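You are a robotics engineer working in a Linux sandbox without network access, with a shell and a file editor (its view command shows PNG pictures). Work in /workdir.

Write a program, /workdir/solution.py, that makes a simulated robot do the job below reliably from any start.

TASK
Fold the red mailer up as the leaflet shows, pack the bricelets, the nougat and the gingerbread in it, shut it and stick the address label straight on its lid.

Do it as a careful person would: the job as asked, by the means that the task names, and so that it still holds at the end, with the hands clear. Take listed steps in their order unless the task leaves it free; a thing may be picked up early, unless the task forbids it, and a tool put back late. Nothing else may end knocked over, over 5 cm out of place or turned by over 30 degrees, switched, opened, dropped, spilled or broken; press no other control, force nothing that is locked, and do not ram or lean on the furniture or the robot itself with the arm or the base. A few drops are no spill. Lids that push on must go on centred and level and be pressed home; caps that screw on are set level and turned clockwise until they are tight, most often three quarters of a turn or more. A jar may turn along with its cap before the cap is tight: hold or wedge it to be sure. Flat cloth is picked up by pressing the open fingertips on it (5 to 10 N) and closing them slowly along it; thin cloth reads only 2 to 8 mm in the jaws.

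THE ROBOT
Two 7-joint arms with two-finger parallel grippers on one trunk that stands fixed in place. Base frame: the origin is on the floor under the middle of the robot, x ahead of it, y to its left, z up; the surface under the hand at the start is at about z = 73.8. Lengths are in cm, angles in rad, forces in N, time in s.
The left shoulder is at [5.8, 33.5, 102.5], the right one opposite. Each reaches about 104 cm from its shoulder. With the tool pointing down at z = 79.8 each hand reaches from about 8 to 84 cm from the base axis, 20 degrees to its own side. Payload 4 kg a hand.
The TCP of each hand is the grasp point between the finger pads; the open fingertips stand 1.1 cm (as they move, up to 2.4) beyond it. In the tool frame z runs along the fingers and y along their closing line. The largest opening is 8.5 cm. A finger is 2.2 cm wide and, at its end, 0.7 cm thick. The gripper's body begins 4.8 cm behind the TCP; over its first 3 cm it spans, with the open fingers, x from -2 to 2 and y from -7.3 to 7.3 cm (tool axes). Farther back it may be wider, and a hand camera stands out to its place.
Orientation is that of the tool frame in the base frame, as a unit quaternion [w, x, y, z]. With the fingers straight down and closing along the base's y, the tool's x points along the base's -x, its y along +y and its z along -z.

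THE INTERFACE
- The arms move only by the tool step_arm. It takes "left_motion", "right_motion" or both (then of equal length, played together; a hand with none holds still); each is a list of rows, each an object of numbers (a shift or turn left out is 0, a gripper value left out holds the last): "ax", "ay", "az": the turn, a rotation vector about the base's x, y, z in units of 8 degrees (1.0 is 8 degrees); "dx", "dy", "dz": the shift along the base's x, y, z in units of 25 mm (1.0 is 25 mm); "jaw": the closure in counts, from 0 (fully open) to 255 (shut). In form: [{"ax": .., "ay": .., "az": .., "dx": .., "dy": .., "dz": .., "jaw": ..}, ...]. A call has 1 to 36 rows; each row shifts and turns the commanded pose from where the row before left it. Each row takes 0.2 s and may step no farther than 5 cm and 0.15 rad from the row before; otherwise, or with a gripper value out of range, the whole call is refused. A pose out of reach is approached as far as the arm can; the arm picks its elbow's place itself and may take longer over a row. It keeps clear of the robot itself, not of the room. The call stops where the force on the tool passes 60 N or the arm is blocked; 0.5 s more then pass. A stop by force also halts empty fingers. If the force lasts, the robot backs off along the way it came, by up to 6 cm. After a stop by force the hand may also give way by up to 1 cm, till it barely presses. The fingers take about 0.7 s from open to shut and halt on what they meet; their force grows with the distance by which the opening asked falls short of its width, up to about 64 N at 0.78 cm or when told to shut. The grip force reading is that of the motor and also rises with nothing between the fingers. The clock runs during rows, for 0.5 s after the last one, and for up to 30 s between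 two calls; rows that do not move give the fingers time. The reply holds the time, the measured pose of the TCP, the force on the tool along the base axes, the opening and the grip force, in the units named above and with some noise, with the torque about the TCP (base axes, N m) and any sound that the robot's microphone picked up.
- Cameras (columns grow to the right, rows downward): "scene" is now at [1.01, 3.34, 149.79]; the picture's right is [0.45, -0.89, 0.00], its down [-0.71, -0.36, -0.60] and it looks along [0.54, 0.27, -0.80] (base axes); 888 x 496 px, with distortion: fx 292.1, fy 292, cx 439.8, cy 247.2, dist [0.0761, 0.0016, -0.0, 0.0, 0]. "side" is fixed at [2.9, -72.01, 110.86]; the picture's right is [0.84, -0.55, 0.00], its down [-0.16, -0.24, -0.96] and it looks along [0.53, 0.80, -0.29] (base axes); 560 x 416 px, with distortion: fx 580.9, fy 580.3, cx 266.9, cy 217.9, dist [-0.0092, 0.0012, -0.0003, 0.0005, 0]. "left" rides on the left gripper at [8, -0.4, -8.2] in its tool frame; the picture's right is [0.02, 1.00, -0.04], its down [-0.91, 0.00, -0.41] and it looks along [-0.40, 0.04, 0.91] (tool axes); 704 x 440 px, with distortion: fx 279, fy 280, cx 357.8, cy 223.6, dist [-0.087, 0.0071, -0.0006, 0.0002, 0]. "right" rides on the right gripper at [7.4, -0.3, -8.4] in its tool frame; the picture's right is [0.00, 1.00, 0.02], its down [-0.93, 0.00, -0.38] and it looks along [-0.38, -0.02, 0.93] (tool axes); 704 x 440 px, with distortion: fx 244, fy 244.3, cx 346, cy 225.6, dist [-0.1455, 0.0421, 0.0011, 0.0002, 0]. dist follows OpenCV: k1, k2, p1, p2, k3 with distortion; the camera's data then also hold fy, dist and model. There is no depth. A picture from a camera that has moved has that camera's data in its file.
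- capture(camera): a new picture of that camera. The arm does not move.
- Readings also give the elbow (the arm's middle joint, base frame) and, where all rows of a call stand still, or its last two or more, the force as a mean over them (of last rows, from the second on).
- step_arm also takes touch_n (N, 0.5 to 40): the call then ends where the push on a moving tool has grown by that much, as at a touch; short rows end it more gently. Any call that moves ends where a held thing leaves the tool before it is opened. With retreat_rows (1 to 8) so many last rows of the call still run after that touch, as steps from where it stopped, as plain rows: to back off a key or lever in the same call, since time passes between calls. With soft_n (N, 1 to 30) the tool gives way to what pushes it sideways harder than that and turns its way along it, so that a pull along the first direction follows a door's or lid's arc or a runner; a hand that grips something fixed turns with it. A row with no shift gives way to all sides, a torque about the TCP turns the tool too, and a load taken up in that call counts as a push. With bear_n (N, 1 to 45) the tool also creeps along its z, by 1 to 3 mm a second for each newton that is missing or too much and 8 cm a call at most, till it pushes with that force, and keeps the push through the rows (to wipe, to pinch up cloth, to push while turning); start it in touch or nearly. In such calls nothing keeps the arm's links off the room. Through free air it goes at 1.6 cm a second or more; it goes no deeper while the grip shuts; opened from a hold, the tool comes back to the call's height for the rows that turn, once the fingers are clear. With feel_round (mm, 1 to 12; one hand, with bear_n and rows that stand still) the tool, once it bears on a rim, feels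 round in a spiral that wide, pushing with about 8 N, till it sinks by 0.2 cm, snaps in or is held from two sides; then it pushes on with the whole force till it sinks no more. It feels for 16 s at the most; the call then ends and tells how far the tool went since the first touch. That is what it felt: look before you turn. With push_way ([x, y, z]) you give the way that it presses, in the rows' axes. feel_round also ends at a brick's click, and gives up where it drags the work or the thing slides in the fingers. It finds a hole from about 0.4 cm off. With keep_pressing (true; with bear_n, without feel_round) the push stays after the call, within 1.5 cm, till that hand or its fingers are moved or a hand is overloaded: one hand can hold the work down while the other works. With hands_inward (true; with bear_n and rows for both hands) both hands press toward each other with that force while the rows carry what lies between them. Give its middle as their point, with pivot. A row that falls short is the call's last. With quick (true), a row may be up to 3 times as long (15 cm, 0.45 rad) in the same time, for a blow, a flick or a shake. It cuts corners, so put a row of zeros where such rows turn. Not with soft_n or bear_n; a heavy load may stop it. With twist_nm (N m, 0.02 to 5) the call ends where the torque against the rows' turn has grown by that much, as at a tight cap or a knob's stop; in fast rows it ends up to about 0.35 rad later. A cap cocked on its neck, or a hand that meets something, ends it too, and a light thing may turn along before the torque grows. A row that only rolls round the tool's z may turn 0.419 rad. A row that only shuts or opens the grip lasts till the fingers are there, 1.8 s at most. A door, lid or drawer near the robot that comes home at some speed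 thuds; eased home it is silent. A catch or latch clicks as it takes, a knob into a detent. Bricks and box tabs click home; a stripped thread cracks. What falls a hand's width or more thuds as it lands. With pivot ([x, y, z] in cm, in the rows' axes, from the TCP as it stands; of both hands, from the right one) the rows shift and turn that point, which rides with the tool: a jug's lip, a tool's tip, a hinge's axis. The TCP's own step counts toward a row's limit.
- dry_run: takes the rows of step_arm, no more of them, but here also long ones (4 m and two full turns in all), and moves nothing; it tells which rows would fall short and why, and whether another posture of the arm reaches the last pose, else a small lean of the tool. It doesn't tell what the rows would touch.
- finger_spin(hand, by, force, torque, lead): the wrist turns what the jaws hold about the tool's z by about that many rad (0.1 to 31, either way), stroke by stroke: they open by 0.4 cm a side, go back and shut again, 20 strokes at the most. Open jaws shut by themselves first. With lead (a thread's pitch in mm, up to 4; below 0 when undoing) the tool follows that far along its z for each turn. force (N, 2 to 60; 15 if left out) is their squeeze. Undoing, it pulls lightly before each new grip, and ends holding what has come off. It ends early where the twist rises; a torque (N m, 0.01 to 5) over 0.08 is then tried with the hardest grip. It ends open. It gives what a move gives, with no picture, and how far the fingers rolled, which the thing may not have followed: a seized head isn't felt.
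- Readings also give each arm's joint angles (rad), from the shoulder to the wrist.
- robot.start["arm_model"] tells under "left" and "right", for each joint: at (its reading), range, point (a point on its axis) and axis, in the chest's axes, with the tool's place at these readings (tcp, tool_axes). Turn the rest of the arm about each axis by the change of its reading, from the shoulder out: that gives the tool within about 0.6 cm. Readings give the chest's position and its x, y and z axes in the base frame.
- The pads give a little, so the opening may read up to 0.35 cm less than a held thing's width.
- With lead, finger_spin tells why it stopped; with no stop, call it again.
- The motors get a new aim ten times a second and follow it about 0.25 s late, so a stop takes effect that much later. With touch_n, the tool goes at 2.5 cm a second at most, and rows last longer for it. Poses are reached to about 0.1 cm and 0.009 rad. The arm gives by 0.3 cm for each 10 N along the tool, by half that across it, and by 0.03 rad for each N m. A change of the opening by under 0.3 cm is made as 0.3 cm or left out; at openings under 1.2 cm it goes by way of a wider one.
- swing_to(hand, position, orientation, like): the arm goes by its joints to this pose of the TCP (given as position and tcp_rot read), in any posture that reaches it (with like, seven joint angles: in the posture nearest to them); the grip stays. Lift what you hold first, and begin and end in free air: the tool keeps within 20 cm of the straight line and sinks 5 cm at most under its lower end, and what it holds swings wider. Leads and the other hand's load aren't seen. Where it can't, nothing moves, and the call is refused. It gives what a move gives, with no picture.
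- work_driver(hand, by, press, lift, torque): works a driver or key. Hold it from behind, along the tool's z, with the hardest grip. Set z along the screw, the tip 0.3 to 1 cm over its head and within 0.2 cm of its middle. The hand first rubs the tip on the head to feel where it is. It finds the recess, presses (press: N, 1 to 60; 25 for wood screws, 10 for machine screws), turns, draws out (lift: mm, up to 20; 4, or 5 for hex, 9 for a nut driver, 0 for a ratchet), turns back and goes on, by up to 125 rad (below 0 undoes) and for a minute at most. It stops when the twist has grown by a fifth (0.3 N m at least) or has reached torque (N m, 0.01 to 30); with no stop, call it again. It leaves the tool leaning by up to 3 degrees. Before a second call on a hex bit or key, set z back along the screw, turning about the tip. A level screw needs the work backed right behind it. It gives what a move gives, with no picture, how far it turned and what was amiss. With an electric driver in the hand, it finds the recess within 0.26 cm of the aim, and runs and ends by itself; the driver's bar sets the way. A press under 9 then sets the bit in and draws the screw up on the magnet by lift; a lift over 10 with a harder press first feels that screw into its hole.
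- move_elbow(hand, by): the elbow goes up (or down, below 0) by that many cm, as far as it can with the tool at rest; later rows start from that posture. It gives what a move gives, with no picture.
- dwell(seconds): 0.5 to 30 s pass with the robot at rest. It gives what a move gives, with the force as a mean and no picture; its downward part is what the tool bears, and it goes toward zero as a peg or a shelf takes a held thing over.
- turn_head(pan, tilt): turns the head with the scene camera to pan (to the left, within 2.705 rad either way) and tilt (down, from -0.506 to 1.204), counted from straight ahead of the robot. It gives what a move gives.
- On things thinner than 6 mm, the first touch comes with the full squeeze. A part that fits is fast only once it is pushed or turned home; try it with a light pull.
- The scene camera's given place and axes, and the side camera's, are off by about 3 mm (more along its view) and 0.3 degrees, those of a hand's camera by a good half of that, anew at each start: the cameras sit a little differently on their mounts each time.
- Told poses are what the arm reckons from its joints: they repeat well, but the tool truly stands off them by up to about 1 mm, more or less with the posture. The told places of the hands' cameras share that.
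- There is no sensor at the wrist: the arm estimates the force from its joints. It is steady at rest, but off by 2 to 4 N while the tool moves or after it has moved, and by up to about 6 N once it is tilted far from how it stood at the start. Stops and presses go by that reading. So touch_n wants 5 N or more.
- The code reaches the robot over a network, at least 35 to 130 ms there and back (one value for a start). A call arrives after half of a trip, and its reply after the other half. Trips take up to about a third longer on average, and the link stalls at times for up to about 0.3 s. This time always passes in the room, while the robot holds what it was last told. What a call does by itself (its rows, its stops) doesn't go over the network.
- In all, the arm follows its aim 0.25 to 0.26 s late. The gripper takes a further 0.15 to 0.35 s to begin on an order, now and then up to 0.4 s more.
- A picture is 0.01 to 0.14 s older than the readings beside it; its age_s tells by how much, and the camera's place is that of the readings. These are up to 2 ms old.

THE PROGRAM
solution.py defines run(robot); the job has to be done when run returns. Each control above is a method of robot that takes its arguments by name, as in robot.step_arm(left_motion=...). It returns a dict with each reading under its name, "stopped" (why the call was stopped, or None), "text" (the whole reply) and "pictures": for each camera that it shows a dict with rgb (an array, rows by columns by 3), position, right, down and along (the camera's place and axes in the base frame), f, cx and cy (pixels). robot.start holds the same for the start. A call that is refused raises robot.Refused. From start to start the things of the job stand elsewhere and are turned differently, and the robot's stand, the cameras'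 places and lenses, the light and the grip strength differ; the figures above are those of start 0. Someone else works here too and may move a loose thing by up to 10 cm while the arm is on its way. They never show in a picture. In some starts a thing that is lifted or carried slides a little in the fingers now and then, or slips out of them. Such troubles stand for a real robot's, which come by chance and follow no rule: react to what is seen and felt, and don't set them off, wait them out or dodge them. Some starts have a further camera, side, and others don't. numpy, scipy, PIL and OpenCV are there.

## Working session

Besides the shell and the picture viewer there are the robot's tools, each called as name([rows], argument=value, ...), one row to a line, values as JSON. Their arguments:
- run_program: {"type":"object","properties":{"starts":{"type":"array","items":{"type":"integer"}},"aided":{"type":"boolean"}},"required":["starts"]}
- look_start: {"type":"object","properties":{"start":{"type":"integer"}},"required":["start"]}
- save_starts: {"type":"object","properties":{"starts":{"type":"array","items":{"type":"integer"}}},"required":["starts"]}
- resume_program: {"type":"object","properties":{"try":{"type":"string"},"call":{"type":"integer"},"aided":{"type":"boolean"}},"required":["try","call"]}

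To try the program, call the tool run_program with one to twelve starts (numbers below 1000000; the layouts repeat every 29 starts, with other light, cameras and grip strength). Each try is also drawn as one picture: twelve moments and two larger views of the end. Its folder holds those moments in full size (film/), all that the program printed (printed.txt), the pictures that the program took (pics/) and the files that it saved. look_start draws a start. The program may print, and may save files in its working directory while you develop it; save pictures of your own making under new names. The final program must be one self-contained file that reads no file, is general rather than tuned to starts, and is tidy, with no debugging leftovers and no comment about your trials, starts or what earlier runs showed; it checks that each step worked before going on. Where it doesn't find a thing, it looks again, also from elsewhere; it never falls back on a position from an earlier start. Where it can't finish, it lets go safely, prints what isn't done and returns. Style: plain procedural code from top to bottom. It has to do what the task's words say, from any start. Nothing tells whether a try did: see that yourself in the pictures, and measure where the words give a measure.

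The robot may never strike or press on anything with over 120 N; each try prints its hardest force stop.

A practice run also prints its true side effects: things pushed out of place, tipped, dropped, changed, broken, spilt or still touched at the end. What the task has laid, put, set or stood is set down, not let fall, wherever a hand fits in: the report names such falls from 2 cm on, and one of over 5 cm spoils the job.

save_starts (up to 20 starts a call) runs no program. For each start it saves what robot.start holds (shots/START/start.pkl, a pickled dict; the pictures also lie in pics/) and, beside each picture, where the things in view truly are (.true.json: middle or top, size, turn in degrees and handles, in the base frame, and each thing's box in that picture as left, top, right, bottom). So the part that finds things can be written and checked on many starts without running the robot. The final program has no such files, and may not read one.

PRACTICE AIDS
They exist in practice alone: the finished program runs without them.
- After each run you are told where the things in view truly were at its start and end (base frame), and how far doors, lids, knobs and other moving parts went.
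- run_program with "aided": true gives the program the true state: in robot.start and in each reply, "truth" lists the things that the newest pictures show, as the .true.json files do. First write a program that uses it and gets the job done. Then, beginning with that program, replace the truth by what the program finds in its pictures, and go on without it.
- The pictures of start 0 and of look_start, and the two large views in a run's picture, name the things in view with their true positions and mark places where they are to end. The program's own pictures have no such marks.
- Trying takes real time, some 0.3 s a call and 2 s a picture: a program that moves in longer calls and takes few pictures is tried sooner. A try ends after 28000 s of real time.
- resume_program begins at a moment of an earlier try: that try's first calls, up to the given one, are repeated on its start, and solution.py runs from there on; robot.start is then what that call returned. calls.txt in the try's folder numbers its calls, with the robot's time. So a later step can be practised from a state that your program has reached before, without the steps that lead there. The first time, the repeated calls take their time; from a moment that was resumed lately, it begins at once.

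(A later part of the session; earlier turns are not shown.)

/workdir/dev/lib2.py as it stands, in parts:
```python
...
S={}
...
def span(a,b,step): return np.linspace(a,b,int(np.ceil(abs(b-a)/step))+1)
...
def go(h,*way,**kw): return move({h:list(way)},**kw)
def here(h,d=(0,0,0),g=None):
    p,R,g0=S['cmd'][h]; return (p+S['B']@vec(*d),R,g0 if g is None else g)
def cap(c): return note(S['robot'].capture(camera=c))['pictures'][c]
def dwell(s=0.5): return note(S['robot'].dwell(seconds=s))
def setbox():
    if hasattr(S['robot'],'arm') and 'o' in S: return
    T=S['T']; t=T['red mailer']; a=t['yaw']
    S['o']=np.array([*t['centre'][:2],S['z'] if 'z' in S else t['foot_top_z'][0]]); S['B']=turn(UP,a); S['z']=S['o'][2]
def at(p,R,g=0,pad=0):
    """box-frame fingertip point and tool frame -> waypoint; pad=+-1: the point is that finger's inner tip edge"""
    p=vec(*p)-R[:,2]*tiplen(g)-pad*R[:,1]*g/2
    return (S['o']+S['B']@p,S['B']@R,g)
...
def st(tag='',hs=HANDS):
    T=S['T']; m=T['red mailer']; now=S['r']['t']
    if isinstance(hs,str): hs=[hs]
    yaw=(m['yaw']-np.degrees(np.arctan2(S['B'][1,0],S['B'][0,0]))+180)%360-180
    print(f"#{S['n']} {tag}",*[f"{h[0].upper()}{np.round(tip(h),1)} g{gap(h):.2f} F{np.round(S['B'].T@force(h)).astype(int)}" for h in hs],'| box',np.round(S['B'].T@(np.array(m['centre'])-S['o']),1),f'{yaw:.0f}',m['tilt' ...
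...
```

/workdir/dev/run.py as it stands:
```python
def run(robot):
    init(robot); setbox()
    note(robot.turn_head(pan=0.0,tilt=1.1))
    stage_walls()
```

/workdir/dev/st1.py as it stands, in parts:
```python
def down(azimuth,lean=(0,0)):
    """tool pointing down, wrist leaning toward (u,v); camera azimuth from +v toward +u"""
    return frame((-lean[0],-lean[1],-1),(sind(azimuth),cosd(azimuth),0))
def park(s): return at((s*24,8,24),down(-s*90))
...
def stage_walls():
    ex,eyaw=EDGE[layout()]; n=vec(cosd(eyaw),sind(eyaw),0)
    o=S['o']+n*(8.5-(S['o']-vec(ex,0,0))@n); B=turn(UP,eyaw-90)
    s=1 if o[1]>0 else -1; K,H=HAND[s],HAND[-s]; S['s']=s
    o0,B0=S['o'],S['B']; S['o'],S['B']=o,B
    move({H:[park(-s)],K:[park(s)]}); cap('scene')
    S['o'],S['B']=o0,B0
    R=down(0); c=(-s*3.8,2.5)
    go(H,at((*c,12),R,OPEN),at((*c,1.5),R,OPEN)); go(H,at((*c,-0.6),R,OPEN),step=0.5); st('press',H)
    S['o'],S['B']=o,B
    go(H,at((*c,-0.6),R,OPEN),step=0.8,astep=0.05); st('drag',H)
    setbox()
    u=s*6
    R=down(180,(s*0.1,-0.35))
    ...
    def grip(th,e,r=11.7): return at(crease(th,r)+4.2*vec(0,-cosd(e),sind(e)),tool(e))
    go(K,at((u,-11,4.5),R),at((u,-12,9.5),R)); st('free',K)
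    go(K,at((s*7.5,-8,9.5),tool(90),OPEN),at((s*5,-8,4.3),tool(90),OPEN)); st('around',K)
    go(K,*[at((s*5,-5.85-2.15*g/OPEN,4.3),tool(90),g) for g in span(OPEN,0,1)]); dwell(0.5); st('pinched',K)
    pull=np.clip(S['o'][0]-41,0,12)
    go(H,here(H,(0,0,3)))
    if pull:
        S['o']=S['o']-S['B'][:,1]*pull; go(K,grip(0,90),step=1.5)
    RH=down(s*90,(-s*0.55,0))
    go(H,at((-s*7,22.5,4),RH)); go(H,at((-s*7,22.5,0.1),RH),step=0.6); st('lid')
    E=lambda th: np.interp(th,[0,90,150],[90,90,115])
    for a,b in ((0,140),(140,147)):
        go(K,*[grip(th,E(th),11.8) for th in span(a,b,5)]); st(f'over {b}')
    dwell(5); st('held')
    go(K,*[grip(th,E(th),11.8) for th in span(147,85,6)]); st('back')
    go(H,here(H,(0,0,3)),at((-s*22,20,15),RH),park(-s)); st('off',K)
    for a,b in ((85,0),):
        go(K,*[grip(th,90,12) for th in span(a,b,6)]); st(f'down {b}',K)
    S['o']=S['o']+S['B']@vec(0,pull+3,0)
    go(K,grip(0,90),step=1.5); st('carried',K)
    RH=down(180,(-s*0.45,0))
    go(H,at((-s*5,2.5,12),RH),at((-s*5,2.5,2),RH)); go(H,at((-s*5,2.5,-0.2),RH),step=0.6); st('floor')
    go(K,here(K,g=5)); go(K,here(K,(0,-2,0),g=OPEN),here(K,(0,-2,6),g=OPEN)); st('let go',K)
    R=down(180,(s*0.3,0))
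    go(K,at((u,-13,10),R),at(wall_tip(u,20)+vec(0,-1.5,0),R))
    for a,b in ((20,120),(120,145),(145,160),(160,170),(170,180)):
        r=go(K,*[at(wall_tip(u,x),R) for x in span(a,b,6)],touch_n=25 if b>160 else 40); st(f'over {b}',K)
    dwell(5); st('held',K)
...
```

run_program(starts=[1,3,5,6], aided=true)

```text
start 1: the program ran to its end; ended at 101 s after 37 calls; force stops 0; side effects: gp box is still touched; picture: runs/024_start1/film.png
truly, at the start (base frame, cm): red mailer middle [50.9, 1.7, 74.2], turned -77.0 degrees; bricelets middle [46.6, -37.8, 75.0], turned 49.0 degrees; red mailer inside top [51.3, 1.8, 74.3], turned -77.0 degrees; nougat middle [56.7, -30.3, 74.9], turned 131.0 degrees; gingerbread middle [70.6, -25.8, 74.9], turned 1.0 degrees; address label middle [56.0, 34.0, 81.6], turned -114.0 degrees; red mailer left outer wall middle [47.9, 14.3, 74.2], turned to -0.0 degrees (shut 90.0, open 0.0); red mailer left back ear middle [57.2, 15.2, 74.2], turned to 0.0 degrees (shut 90.0, open 0.0); red mailer left wall top middle [47.0, 18.0, 74.2], turned to 0.0 degrees (shut 90.0, open 0.0); red mailer left inner wall middle [46.2, 21.7, 74.2], turned to 0.0 degrees (shut 90.0, open 0.0); label feeder middle [59.4, 32.5, 77.9], turned -114.0 degrees; red mailer back wall middle [60.1, 3.9, 74.2], turned to -0.0 degrees (shut 90.0, open 0.0); red mailer left front ear middle [39.1, 11.0, 74.2], turned to -0.0 degrees (shut 90.0, open 0.0); red mailer left lid wing middle [66.7, 17.0, 74.2], turned to 0.0 degrees (shut 90.0, open 0.0); red mailer front wall middle [41.7, -0.5, 74.2], turned to 0.0 degrees (shut 90.0, open 0.0); red mailer lid middle [69.2, 6.0, 74.2], turned to 0.0 degrees (shut 90.0, open 0.0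)
truly, at the end (base frame, cm): red mailer middle [47.9, 1.0, 74.2], turned -85.0 degrees; bricelets middle [46.6, -37.8, 75.0], turned 49.0 degrees; red mailer inside top [48.3, 1.0, 74.3], turned -85.0 degrees; nougat middle [56.7, -30.3, 74.9], turned 131.0 degrees; gingerbread middle [70.6, -25.8, 74.9], turned 1.0 degrees; address label middle [56.0, 34.0, 81.6], turned -114.0 degrees; red mailer right front ear middle [41.9, -10.7, 77.8], turned to -36.6 degrees (shut 90.0, open 0.0); red mailer left outer wall middle [46.8, 13.9, 74.2], turned to 0.2 degrees (shut 90.0, open 0.0); red mailer left back ear middle [54.3, 13.3, 77.2], turned to 0.1 degrees (shut 90.0, open 0.0); red mailer back wall middle [55.4, 1.6, 77.4], turned to 61.6 degrees (shut 90.0, open 0.0); red mailer front wall middle [42.5, 0.5, 77.7], turned to 97.6 degrees (shut 90.0, open 0.0); red mailer left front ear middle [39.8, 11.3, 77.9], turned to -44.4 degrees (shut 90.0, open 0.0); red mailer left wall top middle [46.5, 17.7, 74.2], turned to -0.0 degrees (shut 90.0, open 0.0); red mailer left lid wing middle [58.9, 13.2, 85.7], turned to 0.4 degrees (shut 90.0, open 0.0); red mailer right outer wall middle [48.9, -11.9, 74.2], turned to 0.1 degrees (shut 90.0, open 0.0); red mailer left inner wall middle [46.1, 21.5, 74.3], turned to -0.0 degrees (shut 90.0, open 0.0)
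truly, parts that move: red mailer left outer wall turns from 90 (shut) to 0 (open) degrees: -0 at the start, -3.6 to 0.3 on the way, 0.2 at the end; red mailer left back ear turns from 90 (shut) to 0 (open) degrees: 0 at the start, -0.5 to 0.1 on the way, 0.1 at the end; red mailer left wall top turns from 90 (shut) to 0 (open) degrees: 0 at the start, 0 to 0 on the way, -0 at the end; red mailer left inner wall turns from 90 (shut) to 0 (open) degrees: 0 at the start, 0 to 0 on the way, -0 at the end; red mailer back wall turns from 90 (shut) to 0 (open) degrees: -0 at the start, -0 to 83.5 on the way, 61.6 at the end; red mailer left front ear turns from 90 (shut) to 0 (open) degrees: -0 at the start, -79.6 to -0 on the way, -44.4 at the end; red mailer left lid wing turns from 90 (shut) to 0 (open) degrees: 0 at the start, 0 to 0.4 on the way, 0.4 at the end; red mailer front wall turns from 90 (shut) to 0 (open) degrees: 0 at the start, -30.8 to 164.6 on the way, 97.6 at the end

start 3: the program ran to its end; ended at 93 s after 36 calls; force stops 0; side effects: gp box is still touched; gp box back is still touched; picture: runs/024_start3/film.png
truly, at the start (base frame, cm): red mailer middle [43.4, 5.6, 73.9], turned -76.0 degrees; bricelets middle [36.8, -24.5, 74.7], turned 85.0 degrees; red mailer inside top [43.8, 5.7, 74.0], turned -76.0 degrees; nougat middle [53.7, -27.1, 74.6], turned -121.0 degrees; gingerbread middle [62.3, -18.1, 74.7], turned -58.0 degrees; address label middle [49.5, 44.2, 81.4], turned -80.0 degrees; red mailer left outer wall middle [40.2, 18.2, 73.9], turned to -0.0 degrees (shut 90.0, open 0.0); red mailer left back ear middle [49.5, 19.2, 73.9], turned to 0.0 degrees (shut 90.0, open 0.0); red mailer left wall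 top middle [39.3, 21.9, 73.9], turned to 0.0 degrees (shut 90.0, open 0.0); red mailer right inner wall middle [48.4, -14.3, 73.9], turned to 0.0 degrees (shut 90.0, open 0.0); red mailer back wall middle [52.6, 7.9, 73.9], turned to -0.0 degrees (shut 90.0, open 0.0); red mailer left inner wall middle [38.3, 25.5, 73.9], turned to 0.0 degrees (shut 90.0, open 0.0); red mailer left front ear middle [31.5, 14.7, 73.9], turned to -0.0 degrees (shut 90.0, open 0.0); red mailer right wall top middle [47.5, -10.7, 73.9], turned to 0.0 degrees (shut 90.0, open 0.0); red mailer front wall middle [34.3, 3.3, 73.9], turned to 0.0 degrees (shut 90.0, open 0.0); red mailer left lid wing middle [58.9, 21.1, 73.9], turned to 0.0 degrees (shut 90.0, open 0.0)
truly, at the end (base frame, cm): red mailer middle [37.5, 4.8, 74.0], turned -83.0 degrees; bricelets middle [34.1, -25.2, 74.7], turned 107.0 degrees; red mailer inside top [37.9, 4.8, 74.1], turned -83.0 degrees; nougat middle [53.7, -27.1, 74.6], turned -121.0 degrees; gingerbread middle [62.3, -18.1, 74.7], turned -58.0 degrees; address label middle [49.5, 44.2, 81.4], turned -80.0 degrees; red mailer left back ear middle [45.3, 17.5, 74.0], turned to 0.1 degrees (shut 90.0, open 0.0); red mailer back wall middle [46.9, 5.9, 73.9], turned to 0.0 degrees (shut 90.0, open 0.0); red mailer right front ear middle [29.7, -7.9, 74.0], turned to 0.0 degrees (shut 90.0, open 0.0); red mailer front wall middle [28.2, 3.7, 74.0], turned to 0.0 degrees (shut 90.0, open 0.0); red mailer left outer wall middle [36.0, 17.7, 74.0], turned to 0.0 degrees (shut 90.0, open 0.0); red mailer left wall top middle [35.5, 21.5, 74.0], turned to -0.0 degrees (shut 90.0, open 0.0); red mailer right outer wall middle [39.1, -8.1, 74.0], turned to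 -0.0 degrees (shut 90.0, open 0.0); red mailer left lid wing middle [54.9, 18.2, 74.0], turned to 0.0 degrees (shut 90.0, open 0.0); red mailer lid middle [56.2, 7.1, 73.9], turned to 0.0 degrees (shut 90.0, open 0.0); red mailer right wall top middle [39.5, -11.9, 74.0], turned to 0.0 degrees (shut 90.0, open 0.0)
truly, parts that move: red mailer left outer wall turns from 90 (shut) to 0 (open) degrees: -0 at the start, -0 to -0 on the way, 0 at the end; red mailer left back ear turns from 90 (shut) to 0 (open) degrees: 0 at the start, 0 to 0.1 on the way, 0.1 at the end; red mailer left wall top turns from 90 (shut) to 0 (open) degrees: 0 at the start, 0 to 0 on the way, -0 at the end; red mailer right inner wall turns from 90 (shut) to 0 (open) degrees: 0 at the start, 0 to 0 on the way, 0 at the end; red mailer back wall turns from 90 (shut) to 0 (open) degrees: -0 at the start, -0 to -0 on the way, 0 at the end; red mailer left inner wall turns from 90 (shut) to 0 (open) degrees: 0 at the start, 0 to 0 on the way, -0 at the end; red mailer left front ear turns from 90 (shut) to 0 (open) degrees: -0 at the start, -0 to -0 on the way, 0 at the end; red mailer right wall top turns from 90 (shut) to 0 (open) degrees: 0 at the start, 0 to 0 on the way, 0 at the end

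start 5: the program ran to its end; ended at 94 s after 36 calls; force stops 0; side effects: gp box is still touched; gp box back is still touched; picture: runs/024_start5/film.png
truly, at the start (base frame, cm): red mailer middle [45.9, 5.7, 73.5], turned -64.0 degrees; bricelets middle [44.4, -33.2, 74.3], turned 59.0 degrees; red mailer inside top [46.3, 5.9, 73.6], turned -64.0 degrees; nougat middle [54.7, -27.4, 74.2], turned -74.0 degrees; gingerbread middle [63.7, -30.4, 74.2], turned -114.0 degrees; address label middle [51.4, 39.2, 81.0], turned -88.0 degrees; red mailer right inner wall middle [55.1, -12.7, 73.5], turned to 0.0 degrees (shut 90.0, open 0.0); red mailer left back ear middle [49.0, 20.4, 73.5], turned to 0.0 degrees (shut 90.0, open 0.0); red mailer right wall top middle [53.4, -9.3, 73.5], turned to 0.0 degrees (shut 90.0, open 0.0); red mailer left lid wing middle [57.8, 24.2, 73.5], turned to 0.0 degrees (shut 90.0, open 0.0); red mailer left outer wall middle [40.1, 17.3, 73.5], turned to -0.0 degrees (shut 90.0, open 0.0); red mailer back wall middle [54.4, 10.0, 73.5], turned to -0.0 degrees (shut 90.0, open 0.0); red mailer left wall top middle [38.4, 20.8, 73.5], turned to 0.0 degrees (shut 90.0, open 0.0); red mailer lid middle [62.7, 14.1, 73.5], turned to 0.0 degrees (shut 90.0, open 0.0); label feeder middle [55.1, 39.4, 77.2], turned -88.0 degrees; red mailer left inner wall middle [36.8, 24.1, 73.5], turned to 0.0 degrees (shut 90.0, open 0.0)
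truly, at the end (base frame, cm): red mailer middle [42.0, 4.8, 73.6], turned -77.0 degrees; bricelets middle [44.4, -33.2, 74.3], turned 59.0 degrees; red mailer inside top [42.4, 4.9, 73.7], turned -77.0 degrees; nougat middle [54.7, -27.4, 74.2], turned -74.0 degrees; gingerbread middle [63.7, -30.4, 74.2], turned -114.0 degrees; address label middle [51.4, 39.2, 81.0], turned -88.0 degrees; red mailer back wall middle [51.3, 6.9, 73.5], turned to 0.0 degrees (shut 90.0, open 0.0); red mailer left back ear middle [48.6, 18.3, 73.6], turned to 0.0 degrees (shut 90.0, open 0.0); red mailer front wall middle [32.8, 2.8, 73.6], turned to 0.0 degrees (shut 90.0, open 0.0); red mailer left outer wall middle [39.2, 17.5, 73.6], turned to 0.0 degrees (shut 90.0, open 0.0); red mailer right front ear middle [35.5, -8.6, 73.6], turned to 0.0 degrees (shut 90.0, open 0.0); red mailer left wall top middle [38.4, 21.2, 73.6], turned to -0.0 degrees (shut 90.0, open 0.0); red mailer right outer wall middle [44.8, -7.8, 73.6], turned to 0.0 degrees (shut 90.0, open 0.0); red mailer lid middle [60.4, 8.9, 73.5], turned to 0.0 degrees (shut 90.0, open 0.0); red mailer left lid wing middle [58.0, 19.9, 73.6], turned to 0.0 degrees (shut 90.0, open 0.0); red mailer left front ear middle [30.4, 14.2, 73.6], turned to 0.0 degrees (shut 90.0, open 0.0)
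truly, parts that move: red mailer right inner wall turns from 90 (shut) to 0 (open) degrees: 0 at the start, 0 to 0 on the way, 0 at the end; red mailer left back ear turns from 90 (shut) to 0 (open) degrees: 0 at the start, 0 to 0 on the way, 0 at the end; red mailer right wall top turns from 90 (shut) to 0 (open) degrees: 0 at the start, 0 to 0 on the way, -0 at the end; red mailer left lid wing turns from 90 (shut) to 0 (open) degrees: 0 at the start, 0 to 0 on the way, 0 at the end; red mailer left outer wall turns from 90 (shut) to 0 (open) degrees: -0 at the start, -0 to -0 on the way, 0 at the end; red mailer back wall turns from 90 (shut) to 0 (open) degrees: -0 at the start, -0 to -0 on the way, 0 at the end; red mailer left wall top turns from 90 (shut) to 0 (open) degrees: 0 at the start, 0 to 0 on the way, -0 at the end; red mailer lid turns from 90 (shut) to 0 (open) degrees: 0 at the start, 0 to 0 on the way, 0 at the end

start 6: the program ran to its end; ended at 98 s after 36 calls; force stops 0; side effects: gp box is still touched; gp box back is still touched; picture: runs/024_start6/film.png
truly, at the start (base frame, cm): red mailer middle [58.0, 1.2, 75.0], turned -93.0 degrees; bricelets middle [49.7, -32.3, 75.7], turned -101.0 degrees; red mailer inside top [58.4, 1.1, 75.1], turned -93.0 degrees; nougat middle [58.0, -36.7, 75.7], turned -109.0 degrees; gingerbread middle [73.8, -37.2, 75.7], turned 1.0 degrees; address label middle [67.7, 35.7, 82.4], turned -60.0 degrees; red mailer left front ear middle [49.3, 13.3, 75.0], turned to -0.0 degrees (shut 90.0, open 0.0); red mailer front wall middle [48.6, 1.6, 75.0], turned to 0.0 degrees (shut 90.0, open 0.0); red mailer left outer wall middle [58.6, 14.1, 75.0], turned to -0.0 degrees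 (shut 90.0, open 0.0); red mailer left wall top middle [58.8, 17.9, 75.0], turned to 0.0 degrees (shut 90.0, open 0.0); red mailer right inner wall middle [57.1, -19.4, 75.0], turned to 0.0 degrees (shut 90.0, open 0.0); red mailer left inner wall middle [58.9, 21.7, 75.0], turned to 0.0 degrees (shut 90.0, open 0.0); red mailer right wall top middle [57.3, -15.6, 75.0], turned to 0.0 degrees (shut 90.0, open 0.0); red mailer right front ear middle [48.2, -10.1, 75.0], turned to -0.0 degrees (shut 90.0, open 0.0); red mailer right outer wall middle [57.5, -11.8, 75.0], turned to -0.0 degrees (shut 90.0, open 0.0); red mailer left back ear middle [67.8, 12.4, 75.0], turned to 0.0 degrees (shut 90.0, open 0.0)
truly, at the end (base frame, cm): red mailer middle [53.8, 1.4, 75.0], turned -93.0 degrees; bricelets middle [49.7, -32.3, 75.7], turned -101.0 degrees; red mailer inside top [54.2, 1.4, 75.1], turned -93.0 degrees; nougat middle [58.0, -36.7, 75.7], turned -109.0 degrees; gingerbread middle [73.8, -37.2, 75.7], turned 1.0 degrees; address label middle [67.7, 35.7, 82.4], turned -60.0 degrees; red mailer left back ear middle [63.7, 12.7, 75.0], turned to 0.0 degrees (shut 90.0, open 0.0); red mailer back wall middle [63.3, 1.0, 75.0], turned to 0.0 degrees (shut 90.0, open 0.0); red mailer right front ear middle [44.0, -9.8, 75.0], turned to 0.0 degrees (shut 90.0, open 0.0); red mailer left outer wall middle [54.5, 14.4, 75.0], turned to 0.0 degrees (shut 90.0, open 0.0); red mailer front wall middle [44.4, 1.9, 75.0], turned to 0.1 degrees (shut 90.0, open 0.0); red mailer left wall top middle [54.6, 18.2, 75.0], turned to -0.0 degrees (shut 90.0, open 0.0); red mailer right outer wall middle [53.2, -11.5, 75.0], turned to -0.0 degrees (shut 90.0, open 0.0); red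 mailer right wall top middle [53.0, -15.3, 75.0], turned to -0.0 degrees (shut 90.0, open 0.0); red mailer left lid wing middle [73.2, 11.7, 75.0], turned to 0.0 degrees (shut 90.0, open 0.0); red mailer lid middle [72.6, 0.5, 75.0], turned to 0.0 degrees (shut 90.0, open 0.0)
truly, parts that move: red mailer left front ear turns from 90 (shut) to 0 (open) degrees: -0 at the start, -0 to -0 on the way, 0 at the end; red mailer front wall turns from 90 (shut) to 0 (open) degrees: 0 at the start, 0 to 0.1 on the way, 0.1 at the end; red mailer left outer wall turns from 90 (shut) to 0 (open) degrees: -0 at the start, -0 to -0 on the way, 0 at the end; red mailer left wall top turns from 90 (shut) to 0 (open) degrees: 0 at the start, 0 to 0 on the way, -0 at the end; red mailer right inner wall turns from 90 (shut) to 0 (open) degrees: 0 at the start, 0 to 0 on the way, 0 at the end; red mailer left inner wall turns from 90 (shut) to 0 (open) degrees: 0 at the start, 0 to 0 on the way, 0 at the end; red mailer right wall top turns from 90 (shut) to 0 (open) degrees: 0 at the start, 0 to 0 on the way, -0 at the end; red mailer right front ear turns from 90 (shut) to 0 (open) degrees: -0 at the start, -0 to -0 on the way, 0 at the end
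```

```bash
cd /workdir && for d in $(ls -d runs/* | tail -4); do echo == $d; grep -v -e press -e under -e around -e ' off ' -e carried -e 'left the tool' $d/log.txt | cut -c1-210; done
```

```text
== runs/024_start1
#6 drag L[-3.7  2.9  0.1] g8.68 F[-1  2  9] | box [0.2 0.7 0.1] 2 0 
#9 hooked R[ 6.1 -4.1  4.6] g0.00 F[ 3 -3  1] | box [0.3 0.7 0.1] 2 0 fw=112
#10 free R[  6.  -11.8   9.6] g0.00 F[ 1 -2  1] | box [0.3 0.7 0.1] 2 0 fw=54
#13 pinched R[ 4.9 -5.6  4.5] g0.20 F[-2 -1  2] | box [0.3 0.2 0.1] 0 0 fw=89
#18 lid L[-7.  22.5  0.7] g0.00 F[-2 -3 10] R[ 5.  -5.7  4.6] g0.20 F[ 2 -1  0] | box [0.5 0.2 0.1] 0 0 fw=89
#19 over 140 L[-7.  22.7  0.7] g0.00 F[-1 -1 10] R[ 5.  16.6 12. ] g0.20 F[ 1 -1  4] | box [ 0.5 10.7  4. ] 0 139 fw=-28
#20 over 147 L[-7.  22.7  0.7] g0.00 F[-1  0 10] R[ 5.  17.6 11.2] g0.20 F[1 1 9] | box [ 0.6 11.   3.7] 0 145 fw=-31 lfe=-3 low=-4 lid=2 row=-4
#21 held L[-7.  22.7  0.7] g0.00 F[-1  0  9] R[ 5.  17.6 11.2] g0.20 F[1 1 9] | box [ 0.6 11.   3.7] 0 145 fw=-31 lfe=-3 low=-4 lid=2 row=-4
#22 back L[-7.  22.7  0.7] g0.00 F[-1  0 10] R[ 5.   4.9 16.2] g0.20 F[0 0 0] | box [0.4 5.6 6. ] 0 84 bw=83 fw=6
#24 down 0 R[ 5.  -6.   4.6] g0.20 F[ 1 -2  3] | box [ 0.4 -0.1  0.1] 0 0 bw=61 fw=90
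#27 floor L[-4.9  2.5  0.3] g0.00 F[-2 -2 12] R[ 5.  -5.8  4.5] g0.20 F[2 0 3] | box [0.4 0.1 0.1] 0 0 bw=61 fw=90
#29 let go R[ 5.6 -7.8 11.8] g8.53 F[2 0 1] | box [0.5 0.1 0.1] 0 0 bw=61 fw=42
#31 over 120 R[ 6.  -4.   4.8] g0.00 F[ 0 -1  3] | box [0.5 0.2 0.1] 0 0 bw=61 fw=120
#32 over 145 R[ 6.1 -2.3  3.3] g0.00 F[ 2 -5  5] | box [0.5 0.2 0.1] 0 0 bw=61 fw=144 lfe=-11 rfe=-11
#33 over 160 R[ 6.  -1.6  2.5] g0.00 F[ 3 -7 13] | box [0.5 0.3 0.1] 2 0 bw=62 fw=154 lfe=-38 rfe=-38
#34 over 170 R[ 6.1 -1.3  1.7] g0.00 F[ 4 -7 18] | box [0.5 0.3 0.1] 2 0 bw=62 fw=163 lfe=-72 rfe=-66
#35 over 180 R[ 6.  -1.3  1.5] g0.00 F[  7 -11  34] | box [0.5 0.4 0.1] 2 0 bw=62 fw=164 lfe=-75 rfe=-66
#36 held R[ 6.  -1.3  1.5] g0.00 F[  6 -11  34] | box [0.5 0.4 0.1] 2 0 bw=62 fw=165 lfe=-80 rfe=-66
#37 rest R[  6.1 -10.4   4.2] g0.00 F[ 0 -1  0] | box [0.5 0.4 0.1] 2 0 bw=62 fw=98 lfe=-44 rfe=-37
== runs/024_start3
#6 drag L[-3.6  2.8  0.1] g8.64 F[ 0  4 11] | box [0.4 1.  0.1] 3 0 
#9 hooked R[ 6.  -4.2  4.5] g0.00 F[0 0 0] | box [0.4 0.9 0.1] 3 0 
#10 free R[  6.1 -12.1   9.5] g0.00 F[ 0  1 -2] | box [0.4 0.9 0.1] 3 0 
#13 pinched R[ 5.  -5.9  4.4] g0.00 F[ 0  0 -1] | box [0.4 0.9 0.1] 3 0 
#17 lid L[-7.  22.5  0.7] g0.00 F[-1 -1 10] R[ 5.  -5.9  4.4] g0.00 F[ 0  0 -1] | box [0.4 0.8 0.2] 3 0 
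#18 over 140 L[-7.  22.5  0.7] g0.00 F[ 0 -1 11] R[ 5.  16.3 11.7] g0.00 F[ 0  1 -1] | box [0.4 0.8 0.2] 3 0 
#19 over 147 L[-7.  22.5  0.7] g0.00 F[-1 -2 12] R[ 5.  17.3 10.4] g0.00 F[1 1 1] | box [0.4 0.8 0.2] 3 0 
#20 held L[-7.  22.5  0.7] g0.00 F[-1 -2 12] R[ 5.  17.4 10.4] g0.00 F[0 1 1] | box [0.4 0.8 0.2] 3 0 
#21 back L[-7.  22.5  0.7] g0.00 F[-1 -2 12] R[ 5.1  4.8 16.1] g0.00 F[0 0 0] | box [0.4 0.8 0.2] 3 0 
#23 down 0 R[ 5.1 -6.2  4.4] g0.00 F[0 1 0] | box [0.4 0.8 0.2] 3 0 
#26 floor L[-5.1  2.5  0.3] g0.00 F[-3 -2 14] R[ 5.  -5.9  4.3] g0.00 F[ 1  1 -1] | box [ 0.4 -2.2  0.2] 3 0 
#28 let go R[ 5.6 -7.9 11.5] g8.51 F[ 0  0 -3] | box [ 0.4 -2.2  0.2] 3 0 
#30 over 120 R[ 6.  -4.1  4.6] g0.00 F[-1 -2 -1] | box [ 0.4 -2.2  0.2] 3 0 
#31 over 145 R[ 6.  -2.3  2.9] g0.00 F[0 0 0] | box [ 0.4 -2.2  0.2] 3 0 
#32 over 160 R[ 6.  -1.6  1.7] g0.00 F[-1  1  0] | box [ 0.4 -2.2  0.2] 3 0 
#33 over 170 R[ 6.  -1.4  0.8] g0.00 F[0 1 1] | box [ 0.4 -2.2  0.2] 3 0 
#34 over 180 R[ 6.1 -1.3  0.2] g0.00 F[ 2  0 11] | box [ 0.4 -2.2  0.1] 3 0 
#35 held R[ 6.1 -1.3  0.2] g0.00 F[ 2  0 12] | box [ 0.4 -2.2  0.1] 3 0 
#36 rest R[  6.1 -10.6   4.1] g0.00 F[-1  1  0] | box [ 0.4 -2.2  0.2] 3 0 
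== runs/024_start5
#6 drag L[-3.7  2.9  0.1] g8.76 F[-2  7 13] | box [0.6 1.5 0.1] 9 0 
#9 hooked R[ 6.  -4.2  4.5] g0.00 F[ 0 -2  0] | box [0.6 1.5 0.1] 9 0 
#10 free R[  6.  -12.1   9.6] g0.00 F[-1  0 -1] | box [0.6 1.5 0.1] 9 0 
#13 pinched R[ 5.1 -5.9  4.3] g0.00 F[-1 -1  0] | box [0.6 1.5 0.1] 9 0 
#17 lid L[-6.9 22.6  0.6] g0.00 F[-4  1 10] R[ 5.1 -5.9  4.3] g0.00 F[-1 -1 -1] | box [0.6 1.3 0.2] 9 0 
#18 over 140 L[-6.9 22.6  0.6] g0.00 F[-4  1 10] R[ 5.1 16.4 11.6] g0.00 F[1 0 1] | box [0.6 1.3 0.2] 9 0 
#19 over 147 L[-6.9 22.6  0.6] g0.00 F[-4  0 10] R[ 5.  17.4 10.3] g0.00 F[-1  0 -1] | box [0.6 1.3 0.2] 9 0 
#20 held L[-6.9 22.6  0.6] g0.00 F[-3  1 10] R[ 5.1 17.4 10.3] g0.00 F[-1  0  0] | box [0.6 1.3 0.2] 9 0 
#21 back L[-6.9 22.6  0.6] g0.00 F[-3  2 11] R[ 5.1  4.8 16. ] g0.00 F[ 0  1 -1] | box [0.6 1.3 0.2] 9 0 
#23 down 0 R[ 5.1 -6.2  4.2] g0.00 F[0 0 0] | box [0.6 1.3 0.2] 9 0 
#26 floor L[-4.9  2.5  0.2] g0.00 F[-4  1 13] R[ 5.1 -5.8  4.2] g0.00 F[ 0 -1  0] | box [ 0.6 -1.7  0.2] 9 0 
#28 let go R[ 5.7 -7.9 11.5] g8.52 F[-1  0 -2] | box [ 0.6 -1.7  0.2] 9 0 
#30 over 120 R[ 6.1 -4.1  4.5] g0.00 F[ 0 -1  0] | box [ 0.6 -1.7  0.2] 9 0 
#31 over 145 R[ 6.1 -2.3  2.8] g0.00 F[ 0 -1  1] | box [ 0.6 -1.7  0.2] 9 0 
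#32 over 160 R[ 6.1 -1.6  1.6] g0.00 F[-1  0  0] | box [ 0.6 -1.7  0.2] 9 0 
#33 over 170 R[ 6.  -1.4  0.6] g0.00 F[ 0 -1  0] | box [ 0.6 -1.7  0.2] 9 0 
#34 over 180 R[ 6.  -1.3  0.2] g0.00 F[ 4 -2 12] | box [ 0.6 -1.7  0.1] 9 0 
#35 held R[ 6.  -1.3  0.2] g0.00 F[ 3 -2 12] | box [ 0.6 -1.7  0.1] 9 0 
#36 rest R[  6.1 -10.6   4. ] g0.00 F[ 1  2 -1] | box [ 0.6 -1.7  0.2] 9 0 
== runs/024_start6
#6 drag L[-3.7  3.1  0.1] g8.61 F[0 5 8] | box [0.1 1.  0.1] 2 0 
#9 hooked R[ 6.1 -4.1  4.5] g0.00 F[ 0 -2 -1] | box [0.1 1.  0.1] 2 0 
#10 free R[  6.  -12.    9.5] g0.00 F[ 1  1 -2] | box [0.1 1.  0.1] 2 0 
#13 pinched R[ 5.  -5.7  4.3] g0.00 F[-1 -1 -2] | box [0.1 1.  0.1] 2 0 
#17 lid L[-7.  22.6  0.7] g0.00 F[-3 -4 11] R[ 5.  -5.7  4.4] g0.00 F[-1  0 -2] | box [ 0.  12.8  0.1] 2 0 
#18 over 140 L[-7.  22.6  0.7] g0.00 F[-3 -4 11] R[ 4.9 16.4 11.6] g0.00 F[0 0 0] | box [ 0.  12.8  0.1] 2 0 
#19 over 147 L[-7.  22.6  0.7] g0.00 F[-3 -4 11] R[ 5.  17.4 10.4] g0.00 F[-2 -1  0] | box [ 0.  12.8  0.1] 2 0 
#20 held L[-7.  22.6  0.7] g0.00 F[-3 -4 11] R[ 5.  17.5 10.4] g0.00 F[-1 -1  0] | box [ 0.  12.8  0.1] 2 0 
#21 back L[-7.  22.6  0.7] g0.00 F[-3 -4 11] R[ 5.   4.9 16.1] g0.00 F[-1  1 -2] | box [ 0.  12.8  0.1] 2 0 
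#23 down 0 R[ 5.  -6.1  4.3] g0.00 F[ 0 -1  0] | box [ 0.  12.8  0.1] 2 0 
#26 floor L[-5.   2.7  0.4] g0.00 F[-2 -4 10] R[ 5.  -5.7  4.3] g0.00 F[ 0 -1 -1] | box [ 0.  -2.1  0.1] 2 0 
#28 let go R[ 5.5 -7.8 11.5] g8.47 F[-1 -1 -3] | box [ 0.  -2.1  0.1] 2 0 
#30 over 120 R[ 5.9 -4.2  4.5] g0.00 F[ 0 -1  0] | box [ 0.  -2.1  0.1] 2 0 
#31 over 145 R[ 6.  -2.3  2.9] g0.00 F[-1 -2 -1] | box [ 0.1 -2.1  0.1] 2 0 
#32 over 160 R[ 6.  -1.7  1.6] g0.00 F[0 0 0] | box [ 0.1 -2.1  0.1] 2 0 
#33 over 170 R[ 6.  -1.3  0.6] g0.00 F[ 0 -1  0] | box [ 0.1 -2.1  0.1] 2 0 
#34 over 180 R[ 6.  -1.3  0.2] g0.00 F[ 3 -5 10] | box [ 0.1 -2.1  0.1] 2 0 
#35 held R[ 6.  -1.3  0.2] g0.00 F[ 3 -4 10] | box [ 0.1 -2.1  0.1] 2 0 
#36 rest R[  6.  -10.6   4. ] g0.00 F[ 0  0 -1] | box [ 0.1 -2.1  0.1] 2 0 
```

```bash
cd /workdir
sed -i "s/if hasattr(S\['robot'\],'arm') and 'o' in S: return/if type(S['robot']).__name__=='Fake' and 'o' in S: return/" dev/lib2.py
python3 - <<'EOF'
s=open('dev/st1.py').read()
a=s.index("    S['o'],S['B']=o,B\n    go(H,at((*c,-0.6)"); b=s.index("    u=s*6")
s=s[:a]+'''    for i in range(3):
        p,R,g=S['cmd'][H]; Q=B@S['B'].T
        go(H,(o+Q@(p-S['o']),Q@R,g),step=0.8,astep=0.05); setbox()
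    st('drag',H)
'''+s[b:]
a=s.index("    RH=down(s*90")
s=s[:a]+'''    RH=down(s*90,(-s*0.55,0))
    go(H,at((-s*6,29,4),RH)); go(H,at((-s*6,29,-0.2),RH),step=0.6); st('lid')
    E=lambda th: np.interp(th,[0,90,150],[90,90,115])
    for a,b in ((0,140),(140,150),(150,155),(155,160)):
        go(K,*[grip(th,E(th),11.8) for th in span(a,b,5)]); cap(H); st(f'over {b}')
    cap('scene'); dwell(2)
    go(K,*[grip(th,E(th),11.8) for th in span(160,90,6)]); st('back')
    go(H,here(H,(0,0,3)),at((-s*22,20,15),RH),park(-s))
    go(K,*[grip(th,90,12) for th in span(90,0,6)]); st(f'down',K)
    go(H,at((-s*4,21,30),down(180))); go(H,at((-s*4,21,21),down(180))); go(H,at((-s*4,5.5,22.5),down(180)),step=1); st('nudge',H)
    go(H,at((-s*4,12,22.5),down(180)),step=0.5); st('nudged',H)
'''
open('dev/st1.py','w').write(s)
EOF
dev/B lib2.py st1.py st2.py run.py
```

```text
(no output)
```

run_program(starts=[5,6], aided=true)

```text
start 5: the program ran to its end; ended at 75 s after 36 calls; force stops 0; side effects: gp box front is still touched; picture: runs/025_start5/film.png
truly, at the start (base frame, cm): red mailer middle [45.9, 5.7, 73.5], turned -64.0 degrees; bricelets middle [44.4, -33.2, 74.3], turned 59.0 degrees; red mailer inside top [46.3, 5.9, 73.6], turned -64.0 degrees; nougat middle [54.7, -27.4, 74.2], turned -74.0 degrees; gingerbread middle [63.7, -30.4, 74.2], turned -114.0 degrees; address label middle [51.4, 39.2, 81.0], turned -88.0 degrees; red mailer right inner wall middle [55.1, -12.7, 73.5], turned to 0.0 degrees (shut 90.0, open 0.0); red mailer left back ear middle [49.0, 20.4, 73.5], turned to 0.0 degrees (shut 90.0, open 0.0); red mailer right wall top middle [53.4, -9.3, 73.5], turned to 0.0 degrees (shut 90.0, open 0.0); red mailer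 left lid wing middle [57.8, 24.2, 73.5], turned to 0.0 degrees (shut 90.0, open 0.0); red mailer left outer wall middle [40.1, 17.3, 73.5], turned to -0.0 degrees (shut 90.0, open 0.0); red mailer back wall middle [54.4, 10.0, 73.5], turned to -0.0 degrees (shut 90.0, open 0.0); red mailer left wall top middle [38.4, 20.8, 73.5], turned to 0.0 degrees (shut 90.0, open 0.0); red mailer lid middle [62.7, 14.1, 73.5], turned to 0.0 degrees (shut 90.0, open 0.0); label feeder middle [55.1, 39.4, 77.2], turned -88.0 degrees; red mailer left inner wall middle [36.8, 24.1, 73.5], turned to 0.0 degrees (shut 90.0, open 0.0)
truly, at the end (base frame, cm): red mailer middle [40.5, 5.1, 73.6], turned -83.0 degrees; bricelets middle [44.4, -33.2, 74.3], turned 59.0 degrees; red mailer inside top [40.9, 5.2, 73.7], turned -83.0 degrees; nougat middle [54.7, -27.4, 74.2], turned -74.0 degrees; gingerbread middle [63.7, -30.4, 74.2], turned -114.0 degrees; address label middle [51.4, 39.2, 81.0], turned -88.0 degrees; red mailer right front ear middle [36.2, -7.2, 77.1], turned to 0.0 degrees (shut 90.0, open 0.0); red mailer front wall middle [34.7, 4.4, 77.2], turned to 90.0 degrees (shut 90.0, open 0.0); red mailer tuck flap middle [47.3, 6.1, 95.5], turned to -0.0 degrees (shut 90.0, open 0.0); red mailer right outer wall middle [42.1, -7.7, 73.7], turned to 0.4 degrees (shut 90.0, open 0.0); red mailer right back ear middle [48.1, -5.7, 77.1], turned to 0.0 degrees (shut 90.0, open 0.0); red mailer lid middle [47.1, 6.0, 86.5], turned to 3.7 degrees (shut 90.0, open 0.0); red mailer right wall top middle [42.6, -11.5, 73.7], turned to -0.0 degrees (shut 90.0, open 0.0); red mailer back wall middle [46.6, 5.9, 77.2], turned to 84.8 degrees (shut 90.0, open 0.0); red mailer right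 lid wing middle [48.5, -5.1, 86.6], turned to 0.0 degrees (shut 90.0, open 0.0); red mailer left lid wing middle [45.7, 17.2, 86.5], turned to 0.3 degrees (shut 90.0, open 0.0)
truly, parts that move: red mailer right inner wall turns from 90 (shut) to 0 (open) degrees: 0 at the start, 0 to 0 on the way, 0 at the end; red mailer left back ear turns from 90 (shut) to 0 (open) degrees: 0 at the start, 0 to 0 on the way, 0 at the end; red mailer right wall top turns from 90 (shut) to 0 (open) degrees: 0 at the start, 0 to 0 on the way, -0 at the end; red mailer left lid wing turns from 90 (shut) to 0 (open) degrees: 0 at the start, 0 to 0.3 on the way, 0.3 at the end; red mailer left outer wall turns from 90 (shut) to 0 (open) degrees: -0 at the start, -0 to -0 on the way, 0 at the end; red mailer back wall turns from 90 (shut) to 0 (open) degrees: -0 at the start, -0 to 148.6 on the way, 84.8 at the end; red mailer left wall top turns from 90 (shut) to 0 (open) degrees: 0 at the start, 0 to 0 on the way, -0 at the end; red mailer lid turns from 90 (shut) to 0 (open) degrees: 0 at the start, 0 to 17.1 on the way, 3.7 at the end

start 6: the program ran to its end; ended at 76 s after 36 calls; force stops 0; side effects: gp box front is still touched; gp box hangs over the edge; picture: runs/025_start6/film.png
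truly, at the start (base frame, cm): red mailer middle [58.0, 1.2, 75.0], turned -93.0 degrees; bricelets middle [49.7, -32.3, 75.7], turned -101.0 degrees; red mailer inside top [58.4, 1.1, 75.1], turned -93.0 degrees; nougat middle [58.0, -36.7, 75.7], turned -109.0 degrees; gingerbread middle [73.8, -37.2, 75.7], turned 1.0 degrees; address label middle [67.7, 35.7, 82.4], turned -60.0 degrees; red mailer left front ear middle [49.3, 13.3, 75.0], turned to -0.0 degrees (shut 90.0, open 0.0); red mailer front wall middle [48.6, 1.6, 75.0], turned to 0.0 degrees (shut 90.0, open 0.0); red mailer left outer wall middle [58.6, 14.1, 75.0], turned to -0.0 degrees (shut 90.0, open 0.0); red mailer left wall top middle [58.8, 17.9, 75.0], turned to 0.0 degrees (shut 90.0, open 0.0); red mailer right inner wall middle [57.1, -19.4, 75.0], turned to 0.0 degrees (shut 90.0, open 0.0); red mailer left inner wall middle [58.9, 21.7, 75.0], turned to 0.0 degrees (shut 90.0, open 0.0); red mailer right wall top middle [57.3, -15.6, 75.0], turned to 0.0 degrees (shut 90.0, open 0.0); red mailer right front ear middle [48.2, -10.1, 75.0], turned to -0.0 degrees (shut 90.0, open 0.0); red mailer right outer wall middle [57.5, -11.8, 75.0], turned to -0.0 degrees (shut 90.0, open 0.0); red mailer left back ear middle [67.8, 12.4, 75.0], turned to 0.0 degrees (shut 90.0, open 0.0)
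truly, at the end (base frame, cm): red mailer middle [39.4, 2.6, 74.8], turned -94.0 degrees; bricelets middle [49.7, -32.3, 75.7], turned -101.0 degrees; red mailer inside top [39.8, 2.6, 74.9], turned -94.0 degrees; nougat middle [58.0, -36.7, 75.7], turned -109.0 degrees; gingerbread middle [73.8, -37.2, 75.7], turned 1.0 degrees; address label middle [67.7, 35.7, 82.4], turned -60.0 degrees; red mailer right front ear middle [32.9, -8.7, 78.3], turned to 0.0 degrees (shut 90.0, open 0.0); red mailer front wall middle [33.7, 3.0, 78.4], turned to 92.1 degrees (shut 90.0, open 0.0); red mailer right outer wall middle [38.5, -10.3, 74.7], turned to -0.4 degrees (shut 90.0, open 0.0); red mailer right lid wing middle [42.3, -8.9, 87.5], turned to 0.1 degrees (shut 90.0, open 0.0); red mailer right back ear middle [43.9, -9.5, 78.1], turned to 0.1 degrees (shut 90.0, open 0.0); red mailer lid middle [43.1, 2.3, 87.5], turned to 3.5 degrees (shut 90.0, open 0.0); red mailer back wall middle [44.7, 2.2, 78.3], turned to 98.4 degrees (shut 90.0, open 0.0); red mailer tuck flap middle [41.4, 2.4, 96.3], turned to -0.0 degrees (shut 90.0, open 0.0); red mailer right wall top middle [38.2, -14.2, 74.7], turned to -0.0 degrees (shut 90.0, open 0.0); red mailer right inner wall middle [37.9, -17.9, 74.7], turned to -0.0 degrees (shut 90.0, open 0.0)
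truly, parts that move: red mailer left front ear turns from 90 (shut) to 0 (open) degrees: -0 at the start, -0 to -0 on the way, 0 at the end; red mailer front wall turns from 90 (shut) to 0 (open) degrees: 0 at the start, -53.8 to 120.9 on the way, 92.1 at the end; red mailer left outer wall turns from 90 (shut) to 0 (open) degrees: -0 at the start, -0 to -0 on the way, 0 at the end; red mailer left wall top turns from 90 (shut) to 0 (open) degrees: 0 at the start, 0 to 0 on the way, 0 at the end; red mailer right inner wall turns from 90 (shut) to 0 (open) degrees: 0 at the start, 0 to 0 on the way, -0 at the end; red mailer left inner wall turns from 90 (shut) to 0 (open) degrees: 0 at the start, 0 to 0 on the way, 0 at the end; red mailer right wall top turns from 90 (shut) to 0 (open) degrees: 0 at the start, 0 to 0 on the way, -0 at the end; red mailer right front ear turns from 90 (shut) to 0 (open) degrees: -0 at the start, -0 to -0 on the way, 0 at the end
```

```bash
cd /workdir && for d in $(ls -d runs/* | tail -2); do echo == $d; grep -v -e press -e under -e around -e ' off ' -e carried -e 'left the tool' $d/log.txt | cut -c1-210; done
```

```text
== runs/025_start5
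#8 drag L[-4.3  1.6  0.1] g8.76 F[ 1  5 12] | box [0.  0.  0.1] 0 0 
#11 hooked R[ 6.  -4.1  4.5] g0.00 F[-1 -4  0] | box [0.  0.  0.1] 0 0 fw=120
#12 free R[  6.  -12.    9.5] g0.00 F[-1  1 -2] | box [0.  0.  0.1] 0 0 fw=59
#15 pinched R[ 5.  -5.9  4.3] g0.19 F[ 1  1 -2] | box [-0.  -0.1  0.1] 0 0 fw=90
#19 lid L[-5.9 29.1  0.6] g0.00 F[-3 -3 13] R[ 5.  -5.9  4.4] g0.19 F[0 0 0] | box [-0.1 -0.1  0.2] 0 0 fw=90
#21 over 140 L[-5.9 29.2  0.6] g0.00 F[-1  0 13] R[ 5.  16.3 11.8] g0.19 F[1 0 1] | box [-0.  10.3  4.1] 0 139 fw=-28
#23 over 150 L[-5.9 29.2  0.6] g0.00 F[-1 -1 12] R[ 5.  17.9 10.5] g0.19 F[-1  4  8] | box [-0.1 11.   3.9] 0 151 fw=-36 lid=7 rbe=-2 row=-4
#25 over 155 L[-5.9 29.2  0.6] g0.00 F[-1 -1 13] R[ 5.  18.6 10. ] g0.19 F[ 0  8 14] | box [-0.1 11.4  3.9] 0 157 bw=146 fw=-43 lid=11 row=-3
#27 over 160 L[-5.9 29.2  0.6] g0.00 F[-1  0 12] R[ 5.  19.2  9.3] g0.19 F[-2 10 17] | box [-0.1 11.9  4. ] 0 165 bw=147 fw=-51 lid=17 row=-3
#30 back L[-5.9 29.2  0.6] g0.00 F[-1  0 12] R[ 5.   5.8 16.2] g0.19 F[0 0 0] | box [-0.1  5.8  6.2] 0 89 
#32 down R[ 5.  -6.2  4.4] g0.19 F[0 0 2] | box [-0.  -0.4  0.2] 0 0 bw=63 fw=90 lid=2
#35 nudge L[-3.9  5.5 22.4] g0.00 F[-1  2  1] | box [-0.  -0.4  0.2] 0 0 bw=90 fw=90 lid=4
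#36 nudged L[-3.9 12.  22.4] g0.00 F[0 2 1] | box [-0.  -0.4  0.2] 0 0 bw=85 fw=90 lid=4
== runs/025_start6
#8 drag L[-3.7  2.1  0.1] g8.61 F[-1  3  8] | box [0.  0.  0.1] 0 0 
#11 hooked R[ 6.1 -4.2  4.5] g0.00 F[ 0 -2  1] | box [0.  0.  0.1] 0 0 fw=121
#12 free R[  6.1 -12.    9.6] g0.00 F[-1  0 -3] | box [0.  0.  0.1] 0 0 fw=59
#15 pinched R[ 5.  -5.9  4.3] g0.20 F[ 0 -3 -1] | box [ 0.  -0.1  0.1] 0 0 fw=90
#19 lid L[-5.9 29.1  0.7] g0.00 F[-3 -5 12] R[ 5.  -5.7  4.4] g0.20 F[-1  1  0] | box [0.  0.1 0.1] 0 0 fw=90
#21 over 140 L[-5.9 29.4  0.8] g0.00 F[-2 -2 11] R[ 5.  16.5 11.8] g0.20 F[1 0 2] | box [-0.  10.6  3.9] 0 139 fw=-28
#23 over 150 L[-5.9 29.4  0.8] g0.00 F[-2 -2 11] R[ 5.  18.2 10.5] g0.20 F[-2  2 10] | box [-0.1 11.3  3.8] 0 151 bw=144 fw=-36 lid=7 row=-4
#25 over 155 L[-5.9 29.4  0.8] g0.00 F[-2 -2 11] R[ 5.  18.9 10. ] g0.20 F[-2  6 15] | box [ 0.  11.7  3.9] 0 158 bw=146 fw=-43 lid=12 row=-4
#27 over 160 L[-5.8 29.4  0.8] g0.00 F[-2 -2 11] R[ 5.  19.7  9.2] g0.20 F[-3 11 17] | box [-0.  12.3  4. ] 0 167 bw=148 fw=-54 lid=19 row=-3
#30 back L[-5.8 29.3  0.7] g0.00 F[-1 -2 11] R[ 5.1  5.9 16.2] g0.20 F[-4  1 -2] | box [0.  6.  6.1] 0 89 
#32 down R[ 5.  -7.3  4.2] g0.20 F[ -2 -13   1] | box [-0.  -1.6 -0.1] 0 1 bw=99 fw=92 lid=4
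#35 nudge L[-4.   5.5 22.3] g0.00 F[-1  0  0] | box [-0.  -1.6 -0.1] 0 1 bw=98 fw=92 lid=4
#36 nudged L[-4.1 12.  22.4] g0.00 F[-1 -1  0] | box [-0.  -1.6 -0.1] 0 1 bw=98 fw=92 lid=4
```

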